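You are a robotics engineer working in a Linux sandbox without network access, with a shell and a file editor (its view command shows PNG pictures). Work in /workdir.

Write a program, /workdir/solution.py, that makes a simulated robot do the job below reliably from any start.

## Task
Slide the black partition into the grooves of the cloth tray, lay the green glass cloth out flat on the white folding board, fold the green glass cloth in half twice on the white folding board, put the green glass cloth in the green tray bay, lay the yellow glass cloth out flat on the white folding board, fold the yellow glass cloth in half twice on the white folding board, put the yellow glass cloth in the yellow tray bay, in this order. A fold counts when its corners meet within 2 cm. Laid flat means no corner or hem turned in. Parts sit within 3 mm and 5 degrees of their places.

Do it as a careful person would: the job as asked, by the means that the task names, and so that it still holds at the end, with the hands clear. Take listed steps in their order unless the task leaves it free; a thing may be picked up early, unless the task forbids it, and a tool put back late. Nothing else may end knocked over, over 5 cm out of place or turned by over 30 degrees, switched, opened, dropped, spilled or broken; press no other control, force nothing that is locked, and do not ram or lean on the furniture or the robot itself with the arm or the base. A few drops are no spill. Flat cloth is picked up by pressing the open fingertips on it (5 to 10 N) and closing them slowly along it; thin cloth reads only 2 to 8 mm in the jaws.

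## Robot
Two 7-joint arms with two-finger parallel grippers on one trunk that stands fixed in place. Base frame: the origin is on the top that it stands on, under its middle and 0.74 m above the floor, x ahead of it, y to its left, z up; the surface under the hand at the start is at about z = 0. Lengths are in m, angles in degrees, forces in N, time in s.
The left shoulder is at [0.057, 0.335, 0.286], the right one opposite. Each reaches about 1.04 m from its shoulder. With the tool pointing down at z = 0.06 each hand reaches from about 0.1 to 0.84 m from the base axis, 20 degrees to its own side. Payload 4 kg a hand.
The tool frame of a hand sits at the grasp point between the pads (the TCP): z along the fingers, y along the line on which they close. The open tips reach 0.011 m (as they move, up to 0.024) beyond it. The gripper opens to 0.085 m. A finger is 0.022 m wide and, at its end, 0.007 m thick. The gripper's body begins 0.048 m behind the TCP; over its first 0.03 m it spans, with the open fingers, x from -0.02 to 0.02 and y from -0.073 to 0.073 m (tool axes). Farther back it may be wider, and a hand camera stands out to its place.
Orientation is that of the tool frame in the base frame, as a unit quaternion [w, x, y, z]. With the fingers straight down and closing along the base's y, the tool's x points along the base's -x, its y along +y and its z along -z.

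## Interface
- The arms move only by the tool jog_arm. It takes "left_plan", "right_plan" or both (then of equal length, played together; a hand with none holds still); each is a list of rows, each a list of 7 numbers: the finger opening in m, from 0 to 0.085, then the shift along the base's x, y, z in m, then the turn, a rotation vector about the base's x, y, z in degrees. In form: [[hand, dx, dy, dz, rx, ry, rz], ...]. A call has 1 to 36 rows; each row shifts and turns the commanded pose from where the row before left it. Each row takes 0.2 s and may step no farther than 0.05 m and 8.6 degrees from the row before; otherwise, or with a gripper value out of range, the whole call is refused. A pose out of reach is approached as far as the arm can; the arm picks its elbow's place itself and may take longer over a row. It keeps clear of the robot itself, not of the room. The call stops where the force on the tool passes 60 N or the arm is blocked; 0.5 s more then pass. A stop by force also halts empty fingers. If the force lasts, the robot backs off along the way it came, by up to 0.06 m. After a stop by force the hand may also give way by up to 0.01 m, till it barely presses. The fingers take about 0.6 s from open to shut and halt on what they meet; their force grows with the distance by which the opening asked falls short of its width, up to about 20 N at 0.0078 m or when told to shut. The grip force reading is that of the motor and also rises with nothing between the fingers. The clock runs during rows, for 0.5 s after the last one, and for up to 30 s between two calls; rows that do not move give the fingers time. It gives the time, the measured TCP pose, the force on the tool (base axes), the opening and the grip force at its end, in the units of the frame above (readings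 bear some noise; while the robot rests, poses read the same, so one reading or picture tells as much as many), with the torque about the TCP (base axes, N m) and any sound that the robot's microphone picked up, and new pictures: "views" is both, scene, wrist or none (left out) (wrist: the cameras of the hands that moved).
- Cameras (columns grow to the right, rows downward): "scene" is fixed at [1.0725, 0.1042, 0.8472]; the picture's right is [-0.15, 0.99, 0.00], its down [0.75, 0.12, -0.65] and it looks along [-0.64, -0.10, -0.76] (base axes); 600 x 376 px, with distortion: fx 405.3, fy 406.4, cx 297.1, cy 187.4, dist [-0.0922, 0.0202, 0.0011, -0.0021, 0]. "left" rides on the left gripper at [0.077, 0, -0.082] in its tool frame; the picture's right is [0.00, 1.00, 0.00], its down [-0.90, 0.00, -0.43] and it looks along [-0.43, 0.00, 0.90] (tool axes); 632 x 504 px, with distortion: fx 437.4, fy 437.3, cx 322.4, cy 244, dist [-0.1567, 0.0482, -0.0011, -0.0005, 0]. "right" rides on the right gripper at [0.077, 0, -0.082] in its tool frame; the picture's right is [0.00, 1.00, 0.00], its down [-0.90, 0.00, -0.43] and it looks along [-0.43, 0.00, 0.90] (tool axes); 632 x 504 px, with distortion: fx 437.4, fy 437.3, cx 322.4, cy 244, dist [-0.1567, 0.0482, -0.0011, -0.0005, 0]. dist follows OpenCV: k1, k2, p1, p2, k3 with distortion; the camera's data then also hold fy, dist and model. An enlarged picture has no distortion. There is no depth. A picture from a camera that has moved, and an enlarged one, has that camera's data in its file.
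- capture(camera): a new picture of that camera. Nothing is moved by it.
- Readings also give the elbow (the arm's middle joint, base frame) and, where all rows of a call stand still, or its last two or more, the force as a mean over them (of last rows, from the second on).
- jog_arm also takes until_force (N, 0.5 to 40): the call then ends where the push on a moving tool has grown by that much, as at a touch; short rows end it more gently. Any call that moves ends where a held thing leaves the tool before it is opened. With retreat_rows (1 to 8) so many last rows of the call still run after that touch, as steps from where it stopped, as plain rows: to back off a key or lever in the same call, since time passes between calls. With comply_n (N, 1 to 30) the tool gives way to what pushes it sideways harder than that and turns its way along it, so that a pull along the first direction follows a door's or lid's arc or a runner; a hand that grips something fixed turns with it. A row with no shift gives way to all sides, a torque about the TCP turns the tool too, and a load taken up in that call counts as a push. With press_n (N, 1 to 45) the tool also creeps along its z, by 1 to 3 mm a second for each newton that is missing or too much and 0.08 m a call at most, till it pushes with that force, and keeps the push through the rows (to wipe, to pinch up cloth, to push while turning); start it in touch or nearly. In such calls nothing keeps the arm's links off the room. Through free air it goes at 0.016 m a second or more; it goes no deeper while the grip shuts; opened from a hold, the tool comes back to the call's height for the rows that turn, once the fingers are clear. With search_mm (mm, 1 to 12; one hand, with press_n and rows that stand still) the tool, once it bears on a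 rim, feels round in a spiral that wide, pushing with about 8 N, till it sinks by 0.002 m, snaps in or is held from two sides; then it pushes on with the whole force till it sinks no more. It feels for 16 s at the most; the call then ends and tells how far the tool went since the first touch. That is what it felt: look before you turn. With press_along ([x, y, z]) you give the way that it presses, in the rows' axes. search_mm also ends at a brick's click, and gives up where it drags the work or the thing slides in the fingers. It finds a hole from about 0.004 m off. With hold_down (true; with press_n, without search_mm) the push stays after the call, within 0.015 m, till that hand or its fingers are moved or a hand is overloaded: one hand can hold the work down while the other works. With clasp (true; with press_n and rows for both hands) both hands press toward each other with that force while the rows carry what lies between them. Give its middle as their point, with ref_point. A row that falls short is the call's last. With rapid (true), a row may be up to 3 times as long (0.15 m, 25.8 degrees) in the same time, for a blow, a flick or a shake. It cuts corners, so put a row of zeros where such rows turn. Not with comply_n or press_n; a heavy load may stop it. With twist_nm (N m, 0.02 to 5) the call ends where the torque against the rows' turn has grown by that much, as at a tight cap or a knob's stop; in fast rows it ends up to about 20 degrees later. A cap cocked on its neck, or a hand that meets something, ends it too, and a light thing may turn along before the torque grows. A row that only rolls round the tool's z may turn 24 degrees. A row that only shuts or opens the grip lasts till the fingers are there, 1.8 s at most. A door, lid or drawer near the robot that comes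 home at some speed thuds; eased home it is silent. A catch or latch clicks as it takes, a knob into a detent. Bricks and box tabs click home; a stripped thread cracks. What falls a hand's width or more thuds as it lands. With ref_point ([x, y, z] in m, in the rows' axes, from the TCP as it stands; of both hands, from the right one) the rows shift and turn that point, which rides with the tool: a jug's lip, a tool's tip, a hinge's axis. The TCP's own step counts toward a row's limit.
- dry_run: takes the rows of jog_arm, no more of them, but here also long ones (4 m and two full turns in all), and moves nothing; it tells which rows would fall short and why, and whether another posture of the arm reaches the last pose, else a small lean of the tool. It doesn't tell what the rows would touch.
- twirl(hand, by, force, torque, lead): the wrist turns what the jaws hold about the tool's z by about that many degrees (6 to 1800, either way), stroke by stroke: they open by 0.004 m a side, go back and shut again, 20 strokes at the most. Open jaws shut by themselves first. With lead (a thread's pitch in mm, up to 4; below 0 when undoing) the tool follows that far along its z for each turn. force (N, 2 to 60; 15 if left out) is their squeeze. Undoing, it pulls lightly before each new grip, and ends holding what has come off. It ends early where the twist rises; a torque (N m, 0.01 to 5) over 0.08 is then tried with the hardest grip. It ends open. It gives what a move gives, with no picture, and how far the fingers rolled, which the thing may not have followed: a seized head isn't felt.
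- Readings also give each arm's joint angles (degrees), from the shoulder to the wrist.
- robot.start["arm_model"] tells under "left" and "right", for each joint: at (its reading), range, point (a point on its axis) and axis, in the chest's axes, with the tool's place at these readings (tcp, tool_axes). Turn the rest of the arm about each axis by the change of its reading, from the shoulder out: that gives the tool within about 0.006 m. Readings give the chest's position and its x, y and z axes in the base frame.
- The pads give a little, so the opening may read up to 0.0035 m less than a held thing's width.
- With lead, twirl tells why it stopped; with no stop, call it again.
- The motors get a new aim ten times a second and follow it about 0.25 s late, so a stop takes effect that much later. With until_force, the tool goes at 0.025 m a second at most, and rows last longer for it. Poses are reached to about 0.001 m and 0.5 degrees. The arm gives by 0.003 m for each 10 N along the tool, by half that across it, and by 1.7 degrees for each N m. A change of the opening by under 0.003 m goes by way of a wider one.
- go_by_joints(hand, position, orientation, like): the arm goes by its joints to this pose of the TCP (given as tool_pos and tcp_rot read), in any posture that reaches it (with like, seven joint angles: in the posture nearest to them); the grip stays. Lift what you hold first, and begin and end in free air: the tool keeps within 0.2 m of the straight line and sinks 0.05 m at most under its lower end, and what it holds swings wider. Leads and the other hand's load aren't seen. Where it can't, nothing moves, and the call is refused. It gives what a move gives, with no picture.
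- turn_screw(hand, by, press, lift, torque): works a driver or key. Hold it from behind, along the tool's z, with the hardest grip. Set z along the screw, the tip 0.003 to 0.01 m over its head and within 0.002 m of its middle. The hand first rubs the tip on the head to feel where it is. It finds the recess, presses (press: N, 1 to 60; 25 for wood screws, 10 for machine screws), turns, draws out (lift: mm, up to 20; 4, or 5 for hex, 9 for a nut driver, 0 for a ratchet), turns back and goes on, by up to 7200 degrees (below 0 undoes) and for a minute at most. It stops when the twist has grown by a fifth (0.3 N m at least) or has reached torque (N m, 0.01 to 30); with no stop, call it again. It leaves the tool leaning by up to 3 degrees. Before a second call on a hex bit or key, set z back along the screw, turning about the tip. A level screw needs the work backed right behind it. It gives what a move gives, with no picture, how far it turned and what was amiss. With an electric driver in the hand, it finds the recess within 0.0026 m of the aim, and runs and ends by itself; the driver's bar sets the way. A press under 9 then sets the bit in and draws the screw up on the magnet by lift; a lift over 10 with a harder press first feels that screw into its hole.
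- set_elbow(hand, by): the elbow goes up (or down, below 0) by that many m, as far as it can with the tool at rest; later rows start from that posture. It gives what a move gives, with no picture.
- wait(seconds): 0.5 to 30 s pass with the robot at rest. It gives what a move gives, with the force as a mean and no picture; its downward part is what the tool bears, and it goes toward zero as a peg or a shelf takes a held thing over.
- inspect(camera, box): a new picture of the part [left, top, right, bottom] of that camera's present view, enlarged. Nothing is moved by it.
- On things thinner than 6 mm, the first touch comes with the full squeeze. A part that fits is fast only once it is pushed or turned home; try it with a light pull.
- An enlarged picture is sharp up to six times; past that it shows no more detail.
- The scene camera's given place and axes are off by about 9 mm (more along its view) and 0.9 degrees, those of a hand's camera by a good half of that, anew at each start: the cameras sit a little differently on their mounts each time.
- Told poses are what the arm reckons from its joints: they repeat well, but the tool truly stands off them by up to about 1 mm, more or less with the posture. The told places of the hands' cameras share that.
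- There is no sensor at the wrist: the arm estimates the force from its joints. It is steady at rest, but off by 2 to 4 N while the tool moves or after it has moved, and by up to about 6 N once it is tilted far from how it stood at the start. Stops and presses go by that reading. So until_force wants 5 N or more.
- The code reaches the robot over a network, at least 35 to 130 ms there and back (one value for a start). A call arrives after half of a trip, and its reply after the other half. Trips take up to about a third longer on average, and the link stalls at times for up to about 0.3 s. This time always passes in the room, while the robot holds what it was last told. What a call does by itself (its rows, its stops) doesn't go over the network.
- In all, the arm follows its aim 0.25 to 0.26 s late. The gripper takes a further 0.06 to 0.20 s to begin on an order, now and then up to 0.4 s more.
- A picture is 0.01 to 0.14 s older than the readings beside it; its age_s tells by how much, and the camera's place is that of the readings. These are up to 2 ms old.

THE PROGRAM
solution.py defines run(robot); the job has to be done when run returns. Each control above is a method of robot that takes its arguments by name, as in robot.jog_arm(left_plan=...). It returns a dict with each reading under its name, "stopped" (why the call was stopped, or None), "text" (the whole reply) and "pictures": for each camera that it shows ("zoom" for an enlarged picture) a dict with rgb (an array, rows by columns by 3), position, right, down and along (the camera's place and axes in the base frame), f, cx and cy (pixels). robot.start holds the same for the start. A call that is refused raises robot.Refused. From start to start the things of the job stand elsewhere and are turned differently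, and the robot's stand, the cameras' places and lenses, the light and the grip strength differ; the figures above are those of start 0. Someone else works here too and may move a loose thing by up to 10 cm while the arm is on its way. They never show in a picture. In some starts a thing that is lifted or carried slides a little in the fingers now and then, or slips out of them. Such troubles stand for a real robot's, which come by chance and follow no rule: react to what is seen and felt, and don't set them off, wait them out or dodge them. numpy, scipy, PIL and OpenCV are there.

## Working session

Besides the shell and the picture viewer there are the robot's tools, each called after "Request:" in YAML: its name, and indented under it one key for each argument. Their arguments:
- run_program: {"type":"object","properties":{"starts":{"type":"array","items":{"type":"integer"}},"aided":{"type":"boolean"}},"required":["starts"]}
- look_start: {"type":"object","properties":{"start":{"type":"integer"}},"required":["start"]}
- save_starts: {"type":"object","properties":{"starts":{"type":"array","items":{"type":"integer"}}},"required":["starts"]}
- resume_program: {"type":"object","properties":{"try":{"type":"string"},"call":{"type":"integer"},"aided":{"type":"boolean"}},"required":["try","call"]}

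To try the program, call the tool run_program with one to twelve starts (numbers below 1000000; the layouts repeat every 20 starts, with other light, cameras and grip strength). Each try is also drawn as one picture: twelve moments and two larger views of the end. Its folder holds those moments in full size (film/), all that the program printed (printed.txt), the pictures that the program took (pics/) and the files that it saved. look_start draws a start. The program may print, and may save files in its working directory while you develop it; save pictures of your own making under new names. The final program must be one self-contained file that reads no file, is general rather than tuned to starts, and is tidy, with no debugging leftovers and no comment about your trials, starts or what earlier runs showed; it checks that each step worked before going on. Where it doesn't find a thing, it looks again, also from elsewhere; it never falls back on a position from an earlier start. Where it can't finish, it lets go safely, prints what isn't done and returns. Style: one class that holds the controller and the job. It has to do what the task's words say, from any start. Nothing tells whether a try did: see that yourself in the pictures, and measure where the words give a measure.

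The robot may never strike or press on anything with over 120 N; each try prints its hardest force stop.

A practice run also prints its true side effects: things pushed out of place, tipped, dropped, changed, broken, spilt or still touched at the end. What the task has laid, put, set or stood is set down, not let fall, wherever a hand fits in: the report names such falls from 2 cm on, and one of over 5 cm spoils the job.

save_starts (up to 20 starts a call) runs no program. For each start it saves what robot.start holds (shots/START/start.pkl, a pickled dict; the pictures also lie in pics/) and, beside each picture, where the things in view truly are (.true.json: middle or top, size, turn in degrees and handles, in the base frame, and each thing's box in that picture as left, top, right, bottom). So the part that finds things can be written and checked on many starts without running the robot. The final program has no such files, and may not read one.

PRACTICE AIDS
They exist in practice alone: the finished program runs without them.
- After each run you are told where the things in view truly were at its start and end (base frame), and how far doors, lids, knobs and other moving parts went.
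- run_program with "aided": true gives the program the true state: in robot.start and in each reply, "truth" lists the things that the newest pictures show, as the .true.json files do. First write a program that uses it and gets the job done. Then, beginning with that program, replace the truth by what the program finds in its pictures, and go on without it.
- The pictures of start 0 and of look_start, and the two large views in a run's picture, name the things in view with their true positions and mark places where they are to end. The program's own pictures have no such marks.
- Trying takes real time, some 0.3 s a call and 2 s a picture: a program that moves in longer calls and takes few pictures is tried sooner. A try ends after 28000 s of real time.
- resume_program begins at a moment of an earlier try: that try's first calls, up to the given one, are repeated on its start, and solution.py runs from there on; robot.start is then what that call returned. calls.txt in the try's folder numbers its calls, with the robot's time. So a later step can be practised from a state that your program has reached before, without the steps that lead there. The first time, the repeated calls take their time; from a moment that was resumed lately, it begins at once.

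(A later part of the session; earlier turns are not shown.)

```bash
cd /workdir; cat dev/p6_flat.py dev/p7_fold.py dev/hooks.py
```

```text
    # ---------------------------------------------------------------- laying a cloth flat

    def corner_spot(self, hand, corner, turn=0.0, inset=0.036):
        """Where and how a hand pinches this corner: along its diagonal, with both fingers on the cloth."""
        return corner.tip + inset * corner.inward, self.pinch_yaw(hand, corner.inward, turn), corner.inward

    def take_corner(self, hand, corner, seen, turn, inset=0.036):
        spot = self.corner_spot(hand, corner, turn, inset)
        return self.has_room(hand, *spot[:2], 0.044) and self.pinch({hand: spot}, inset + 0.008, seen)

    def trail(self, hand):
        """Hangs the cloth from one hand and trails it down across the board to that hand's side."""
        side, yaw = SIDE[hand], self.where(hand)[3]
        wanted = self.board[2] - side * 90 - self.gripped[hand][1]
        goal = min(self.wrap(wanted) + 360 * np.arange(-1, 2), key=lambda y: abs(side * y - 150))
        end = self.at(self.board, 0, 0.13 if hand == "left" else -0.225)
        return (self.hang([hand], end - side * 0.38 * self.way(self.board[2] + 90), 0.365, side * np.clip(side * goal, 50, 220) - yaw)
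                and self.drape([hand], end, 0.012))

    def lay(self, start_x, end_x, y, z, span=0.0):
        """Hangs the cloth from both hands, at least this far apart, and trails it down along the board's x."""
        apart = (self.tips("left") - self.tips("right"))[:2]
        top = self.at(self.board, start_x, y)
        held = self.hang(HANDS, top, z, self.wrap(self.board[2] + 90 - self.heading(apart)))
        if held and span > np.linalg.norm(apart):
            held = self.carry([self.together(HANDS, top, z, wider=min(span - np.linalg.norm(apart), 0.06))], step=0.005, until_force=6)
        return held and self.drape(HANDS, self.at(self.board, end_x, y), 0.012)

    def lay_by_corners(self, sense):
        """Lays the cloth, held at two neighbouring corners, down on the middle of the board."""
        if self.lay(-sense * 0.21, sense * 0.098, 0, 0.27, 0.196):
            self.drape(HANDS, self.at(self.board, sense * 0.1, 0), 0.01)
        self.put_down()

    def lay_by_pair(self, seen, shun):
        """Takes the two best neighbouring corners and lays the cloth out by them; tells whether there were any."""
        options = []
        for a, b in itertools.permutations([c for c in seen.corners if c.merit > 0.25], 2):
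            hem = b.tip - a.tip
            if 0.235 < np.linalg.norm(hem) < 0.29 and min(a.legs[0] @ self.unit(hem), -b.legs[1] @ self.unit(hem)) > 0.9:
                for sense, ends in ((-1, (a, b)), (1, (b, a))):
                    turn = self.wrap(self.board[2] + sense * 90 - self.heading(hem))
                    spots = {h: self.corner_spot(h, c, turn) for h, c in zip(HANDS, ends)}
                    if abs(turn) < 110 and all(self.has_room(h, *spot[:2], 0.044) for h, spot in spots.items()):
                        options.append((a.merit * b.merit - abs(turn) / 300 - 0.5 * (sense == shun), sense, spots))
        if not options:
            return None
        _, sense, spots = max(options, key=lambda option: option[0])
        if self.pinch(spots, 0.044, seen):
            self.lay_by_corners(sense)
        self.put_down()
        return sense

    def open_out(self, holder, seen, tail):
        """With one corner held and the opposite one trailing, gets hold of a neighbouring corner and lays the cloth out."""
        free = OTHER[holder]
        leg = int(np.argmax(tail.legs @ self.way(self.board[2])))
        along = int(1000 * np.clip(tail.lengths[leg] - 0.04, 0.06, 0.1)) + np.array([-20, 20])
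        ends = seen.ring[(tail.index + (1, -1)[leg] * along) % len(seen.ring)]
        inward = self.way(self.heading(ends[1] - ends[0]) + (90, -90)[leg])
        spot = ends.mean(0) + 0.012 * inward, self.pinch_yaw(free, self.unit(ends[1] - ends[0])), np.zeros(2)
        if not (self.has_room(free, *spot[:2], 0.052) and self.pinch({free: spot}, 0.052, seen)
                and self.lay(-0.15, 0.125, SIDE[holder] * 0.015, 0.26)):
            return
        self.put_down([free])
        held = self.tips(holder)[:2]
        expected = held + 0.235 * self.way(self.board[2] - SIDE[holder] * 152)
        seen = self.sight(self.view(free, expected + 0.03 * self.way(self.board[2]), 0.32, SIDE[free] * 5), seen.colour, expected)
        for corner in seen.corners if seen else []:
            self.log("apex", corner.tip - expected, corner.merit, np.linalg.norm(corner.tip - held), (corner.legs @ self.unit(held - corner.tip)).max())
            if corner.merit > 0.2 and np.linalg.norm(corner.tip - expected) < 0.08 and 0.19 < np.linalg.norm(corner.tip - held) < 0.255:
                if self.take_corner(free, corner, seen, SIDE[holder] * 55):
                    self.lay_by_corners(-1)
                return

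    def unfurl(self, seen, skip):
        """Trails the cloth by one corner after another until it hangs from a single one, then opens it out."""
        options = [(hand, c) for c in seen.corners for hand in HANDS
                   if (hand == "left") == (self.within(self.board, c.tip)[1] > 0)
                   and self.has_room(hand, *self.corner_spot(hand, c, self.wrap(-SIDE[hand] * 90 - self.heading(c.inward)))[:2], 0.044)]
        if not options:
            return self.draw_in(seen)
        hand, corner = options[skip % len(options)]
        for count in range(4):
            turn = self.wrap(self.board[2] - SIDE[hand] * 90 - self.heading(corner.inward))
            if not (self.take_corner(hand, corner, seen, turn, self.first_inset if seen.cover < 0.45 and not count else 0.036) and self.trail(hand)):
                break
            held, free = self.tips(hand)[:2], OTHER[hand]
            middle = held - SIDE[hand] * 0.25 * self.way(self.board[2] + 90)
            seen = self.sight(self.view(free, middle, 0.36, SIDE[free] * 5, 17), seen.colour, middle)
            if not (seen and seen.corners):
                break
            corner = max(seen.corners, key=lambda c: (c.merit + 0.05) * np.exp(np.linalg.norm(c.tip - held) / 0.04))
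            self.say("tail", hand, round(np.linalg.norm(corner.tip - held), 3), corner.lengths, round(corner.merit, 2))
            if np.linalg.norm(corner.tip - held) > 0.285 and corner.merit > 0.3:
                self.open_out(hand, seen, corner)
                break
            self.put_down([hand])
            self.park(hand)
            hand = free
        self.put_down()

    def draw_in(self, seen):
        """Pinches a cloth that shows no corner to take hold of, and trails it onto the board."""
        hand = "left" if self.within(self.board, seen.centre)[1] > 0 else "right"
        for point in sorted(seen.ring[::20], key=lambda p: np.linalg.norm(p - self.board[:2])):
            inward = self.unit(seen.centre - point)
            spot = point + 0.04 * inward, self.pinch_yaw(hand, inward), inward
            if self.has_room(hand, *spot[:2], 0.052):
                if self.pinch({hand: spot}, 0.052, seen):
                    self.trail(hand)
                return self.put_down()
        raise RuntimeError("the %s cloth lies out of reach" % seen.colour)

    def square(self, seen):
        """The quad's corners (far right, far left, near left, near right), how far each is blunted, and the sides."""
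        tips, short = self.quad(seen.ring)
        first = int(np.argmax(self.within(self.board, tips) @ [1, -1]))
        tips, short = np.roll(tips, -first, 0), np.roll(short, -first)
        return tips, short, np.linalg.norm(np.roll(tips, -1, 0) - tips, axis=1)

    def stroke(self, tips, short, sense):
        """Smooths the far or the near corners: one finger holds the cloth while the other draws the tip out."""
        middle, spots = tips.mean(0), {}
        for hand, k in zip(HANDS, (1, 0) if sense > 0 else (2, 3)):
            inward = self.unit(middle - tips[k])
            spots[hand] = tips[k] + (0.031 + min(short[k], 0.015) / 2) * inward, self.pinch_yaw(hand, inward), inward
        spots = {h: spot for h, spot in spots.items() if self.has_room(h, *spot[:2], 0.06)}
        if spots:
            self.move({h: [pose] for h, pose in self.hover(spots, 0.034).items()}, step=0.025)
            self.press({h: -0.013 * spot[2] for h, spot in spots.items()}, [0.046, 0.058], 7)
            self.lift(spots, 0.04)

    def drag(self, tips, sense):
        """Pulls the cloth a little way by its far or its near corners, which draws out wrinkles and sets it straight."""
        spots, drifts = {}, {}
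        centre = self.within(self.board, tips).mean(0)
        for hand, k in zip(HANDS, (1, 0) if sense > 0 else (2, 3)):
            spots[hand] = tips[k] + 0.035 * self.unit(tips.mean(0) - tips[k]), SIDE[hand] * 90
            goal = self.at(self.board, sense * (0.112 + max(sense * centre[0] + 0.018, 0.0)), SIDE[hand] * 0.1135)
            drifts[hand] = goal - spots[hand][0]
        if all(self.has_room(h, *spot, 0.0) for h, spot in spots.items()):
            self.move({h: [pose] for h, pose in self.hover(spots, 0.0).items()}, step=0.025)
            self.press(drifts, [0.0] * 8, 5)
            self.lift(HANDS, 0.04)

    def lay_flat(self, colour, near=None):
        """Works on the cloth until it lies flat on the board; gives what was seen of it last."""
        laid, stale, touched, stroked, shun = False, 0, 0, set(), 1
        for _ in range(30):
            seen = self.find_cloth(colour, near)
            near = self.board[:2]
            tips, short, sides = self.square(seen)
            local = self.within(self.board, tips)
            skew = abs(np.linalg.norm(tips[0] - tips[2]) - np.linalg.norm(tips[1] - tips[3]))
            self.report(seen, tips, short, sides, skew)
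            if seen.cover > 0.86 and sides.min() > 0.235 and short.max() < 0.02 and touched < 5:
                touched += 1
                blunt = {1 if k < 2 else -1 for k in range(4) if short[k] > 0.005} | (self.must_stroke - stroked)
                taut = sides.min() > CLOTH - 0.009 and skew < 0.012 and seen.cover > 0.95 and np.abs(local).max() < 0.165
                if taut and not blunt:
                    return seen
                if not taut:
                    self.drag(tips, -1 if local[:, 0].mean() > 0 else 1)
                    continue
                for sense in blunt:
                    self.stroke(tips, short, sense)
                stroked |= blunt
                continue
            touched, stroked = 0, set()
            sense = self.lay_by_pair(seen, shun) if seen.cover > 0.6 or (not laid and seen.cover > 0.45) else None
            laid = sense is not None
            if laid:
                shun = sense
            else:
                self.unfurl(seen, stale // 2)
                stale, shun = stale + 1, -1
        raise RuntimeError("the %s cloth could not be laid flat" % colour)

    # ---------------------------------------------------------------- folding and storing

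    def crease(self, ring, a, b, insets):
        """Two places just inside the outline on the line that folds corner a onto corner b, and that line's heading."""
        frame = np.array([*(a + b) / 2, self.heading(b - a) + 90])
        local = self.within(frame, ring)
        on_line = local[np.abs(local[:, 1]) < 0.015, 0]
        middle = (on_line.min() + on_line.max()) / 2
        return (self.at(frame, np.median(on_line[on_line > middle]) - insets[0], 0),
                self.at(frame, np.median(on_line[on_line < middle]) + insets[1], 0), frame[2])

    def take_crease(self, spots, seen, inward):
        """Pinches a ridge; tells whether it is held, with as much cloth on one side as on the other."""
        if self.pinch(spots, 0.052, seen) and self.lift(spots, 0.025, rest=1):
            off = [self.lopsidedness(h, seen.colour, inward[h]) for h in spots]
            self.say("lopsided", np.round(off, 3), [self.now[h + "_opening"] for h in spots])
            if max(off) < 0.014:
                return True
        self.put_down()
        return False

    def fold_once(self, seen, x):
        """Lifts the flat cloth by its middle line and trails it down, doubled, with its middle at this x of the board."""
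        tips = self.square(seen)[0]
        left, right, heading = self.crease(seen.ring, (tips[2] + tips[3]) / 2, (tips[0] + tips[1]) / 2, (0.011, 0.011))
        across = self.unit((tips[1] + tips[2]) - (tips[0] + tips[3]))
        left, right = (left + across * 0 + self.way(heading - 90) * (((tips[1] + tips[2]) / 2 - left) @ self.way(heading - 90)),
                       right + self.way(heading - 90) * (((tips[0] + tips[3]) / 2 - right) @ self.way(heading - 90)))
        heading = self.heading(left - right)
        spots = {"left": (left, heading, np.zeros(2)), "right": (right, heading - 180, np.zeros(2))}
        if not self.take_crease(spots, seen, {h: -SIDE[h] * self.way(heading) for h in HANDS}):
            return False
        if (self.hang(HANDS, self.at(self.board, self.fold1_start, 0), 0.155, self.board[2] + 90 - heading)
                and self.drape(HANDS, self.at(self.board, x - 0.05, 0), 0.011, self.tilt1)):
            self.let_go(HANDS, 0.026)
            return True
        self.put_down()
        return False

    def fold_twice(self, seen, x):
        """Lifts the doubled cloth by its middle and trails it down toward the tray."""
        tips = self.square(seen)[0]
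        far, near, heading = self.crease(seen.ring, tips[1], tips[0], (0.014, 0.02))
        if self.two_hands:
            spots = {"left": (far, heading + 180, np.zeros(2)), "right": (near, heading, np.zeros(2))}
        else:
            spots = {"left": ((far + near) / 2 + 0.01 * self.way(heading), heading + 180, np.zeros(2))}
        hands = list(spots)
        if not self.take_crease(spots, seen, {h: -SIDE[h] * self.way(heading) * (1 if self.two_hands else -1) for h in hands}):
            return False
        P = lambda y, z, t: self.together(hands, self.at(self.board, x, y), z, 0, -t * self.way(self.board[2] + 90))
        y0, t = self.fold2_start, self.tilt2
        if self.hang(hands, self.at(self.board, x, y0), 0.165, self.board[2] - heading):
            self.note("hung")
            first = [P(y0, 0.15, 40), P(y0 + 0.012, 0.105, 40), P(y0 + 0.09, 0.095, 40)] if y0 < -0.18 else [P(y0, 0.15, 40), P(y0 + 0.05, 0.105, 40)]
            if self.carry(first + [P(-0.055, 0.065, max(t, 36)), P(0.0, 0.035, max(t, 30)), P(0.035, 0.016, t)], step=0.025):
                self.let_go(hands, 0.026)
                return True
        self.put_down()
        return False

    def locate_tray(self):
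        """Measures the tray anew; it may have been moved."""
        for guess in (self.tray, None):
            guess = self.search(self.spot_tray, "cloth tray") if guess is None else guess
            self.park("right")
            pic = self.view("left", guess[:2], 0.4, 90, 14)
            frame, share = self.fit(lambda x: [(pic, self.tray_edges(x))], guess, np.array([0.05, 0.05, 10]), (0.012, 0.005, 0.002))
            self.log("tray", frame - self.tray, share)
            if share > 0.4:
                self.tray = frame
                return
        raise RuntimeError("the tray could not be measured")

    def put_away(self, seen):
        """Takes the folded cloth at its spine and draws it over the tray's wall into its bay."""
        tips = self.square(seen)[0]
        inward = self.unit(tips[0] + tips[3] - tips[1] - tips[2])
        yaw = self.pinch_yaw("left", inward)
        if not self.pinch({"left": ((tips[1] + tips[2]) / 2 + self.spine_inset * inward, yaw, inward)}, 0.05, seen):
            self.put_down()
            return False
        self.note("spine")
        bay = BAY_OFFSET * (1 if seen.colour == "green" else -1)
        turn = self.wrap(self.tray[2] - 90 - self.heading(inward))
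        P = lambda y, z, t=0: self.together(["left"], self.at(self.tray, bay, y), z, turn, -t * self.way(self.tray[2] + 90))
        if not self.carry([P(-0.19, 0.04), P(-0.14, 0.06, 15), P(-0.05, 0.058, 25), P(0.02, 0.035, 25), P(0.052, 0.016, 15)], step=0.02):
            return False
        self.let_go(["left"], 0.03)
        return True


import time, pickle
np.set_printoptions(precision=4, suppress=True, linewidth=220)
class Dev(ClothJob):
    def __init__(s, robot):
        super().__init__(robot); s.t0 = time.time(); s.f = open('log.txt', 'w'); s.npic = 0; s.truth = robot.start.get('truth'); s.calls = 0
    def log(s, *a): print('[%.0f t=%.1f]' % (time.time() - s.t0, s.now['clock']), *a, file=s.f, flush=True)
    def say(s, *a): s.log(*a); print('[t=%.0f]' % s.now['clock'], *a, flush=True)
    def jog(s, plans, **kw):
        ok = super().jog(plans, **kw)
        if s.now.get('truth'): s.truth = s.now['truth']
        extra = [l for l in s.now['text'].split('\n') if not l.startswith(('left_', 'right_', 'clock', 'chest', 'left joints', 'right joints'))]
        if extra: s.log('NOTE', extra)
        s.log('  jog', len(next(iter(plans.values()))), {k: v for k, v in kw.items()}, *[(h[0], np.round(s.where(h), 3).tolist(), 'F', s.now[h + '_ft_force'], 'o', s.now[h + '_opening'], 'j7', s.now[h + '_joint angles'][6], 'el', np.round(s.now[h + '_elbow'], 2).tolist()) for h in plans])
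        return ok
    def picture(s, camera):
        cap = s.robot.capture
        class R:
            def __getattr__(_, n): return getattr(real, n)
            def capture(_, camera):
                r = cap(camera=camera); s.truth = r.get('truth') or s.truth; return r
        real = s.robot; s.robot = R()
        try: pic = super().picture(camera)
        finally: s.robot = real
        s.npic += 1; s.log('  pic', s.npic, camera)
        pickle.dump(dict(pic, rgb=cv2.imencode('.png', pic['rgb'])[1], truth=s.truth, poses={h: s.where(h) for h in HANDS}, grip=dict(s.grip), clock=s.now['clock'], board=s.board, tray=s.tray), open('p%03d.pkl' % s.npic, 'wb'))
        return pic
    def thing(s, name):
        return next((x for x in s.truth or [] if x['name'].startswith(name)), None)
    def cloth(s, colour):
        c = s.thing(colour + ' glass')
        return np.array(c['own_corners']) if c else np.zeros((4, 3))
    def index(s):
        return int(np.argmin(np.linalg.norm(np.array([[0.4802, 0.2546, 0.2382], [0.4202, 0.1865, 0.3305], [0.468, 0.2767, 0.3445], [0.4945, 0.2254, 0.2728], [0.4279, 0.1675, 0.2949], [0.5012, 0.377, 0.2919], [0.4601, 0.29, 0.2695], [0.4739, 0.2653, 0.2699], [0.4187, 0.19, 0.3294], [0.4681, 0.2763, 0.3357], [0.5351, 0.3089, 0.2658], [0.5138, 0.2662, 0.2611], [0.512, 0.297, 0.2786], [0.4216, 0.1838, 0.346], [0.4783, 0.2582, 0.2541], [0.4102, 0.2093, 0.3448], [0.4698, 0.2729, 0.2687], [0.4266, 0.1712, 0.2815], [0.5047, 0.2009, 0.2703], [0.4912, 0.2315, 0.2392]]) - s.robot.start['left_tool_pos'], axis=1)))
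    def tag(s, name): s.log('TAG', name, s.npic)
    colour = 'green'
    def sight(s, pic, colour, centre):
        s.tag('look'); return super().sight(pic, colour, centre)
    def agreement(s, hand, place, seen):
        a = super().agreement(hand, place, seen); s.log('agreement', hand, round(a, 2)); s.tag('hover')
        if a < 0.65: s.say('low agreement', round(a, 2))
        return a
    def pinch(s, spots, opening, seen):
        ok = super().pinch(spots, opening, seen); s.log('pinch', ok, opening, [(h, s.now[h + '_opening']) for h in spots])
        if not ok: s.say('MISS', opening, [(h, s.now[h + '_opening']) for h in spots])
        return ok
    def lopsidedness(s, *a):
        r = super().lopsidedness(*a); s.tag('ridge'); return r
    def report(s, seen, tips, short, sides, skew):
        t = s.thing(seen.colour + ' glass') or {}
        s.say('state %.2f/%s' % (seen.cover, t.get('lies_open')), *([np.round(sides * 1000).astype(int), np.round(short * 1000).astype(int), int(skew * 1000)] if seen.cover > 0.8 else []))
    def note(s, name): s.picture('left'); s.tag(name); s.log(name, s.cloth(s.colour).tolist())
    def gaps(s, name):
        c = s.cloth(s.colour); d = np.linalg.norm(c[:, None] - c[None], axis=2)
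        if name == 'fold1':
            k = 1 + int(np.argmin(d[0, 1:])); r = [i for i in range(1, 4) if i != k]
            pairs = [sorted(p, key=lambda i: c[i, 2]) for p in ((0, k), r)]
            s.say(name, [np.round((c[b] - c[a]) * 1000).astype(int).tolist() for a, b in pairs])
        else:
            c = c[np.argsort(c[:, 2])]; s.say(name, 'max %.0f' % (d.max() * 1000), np.round((c - c.mean(0)) * 1000).astype(int).tolist())
```

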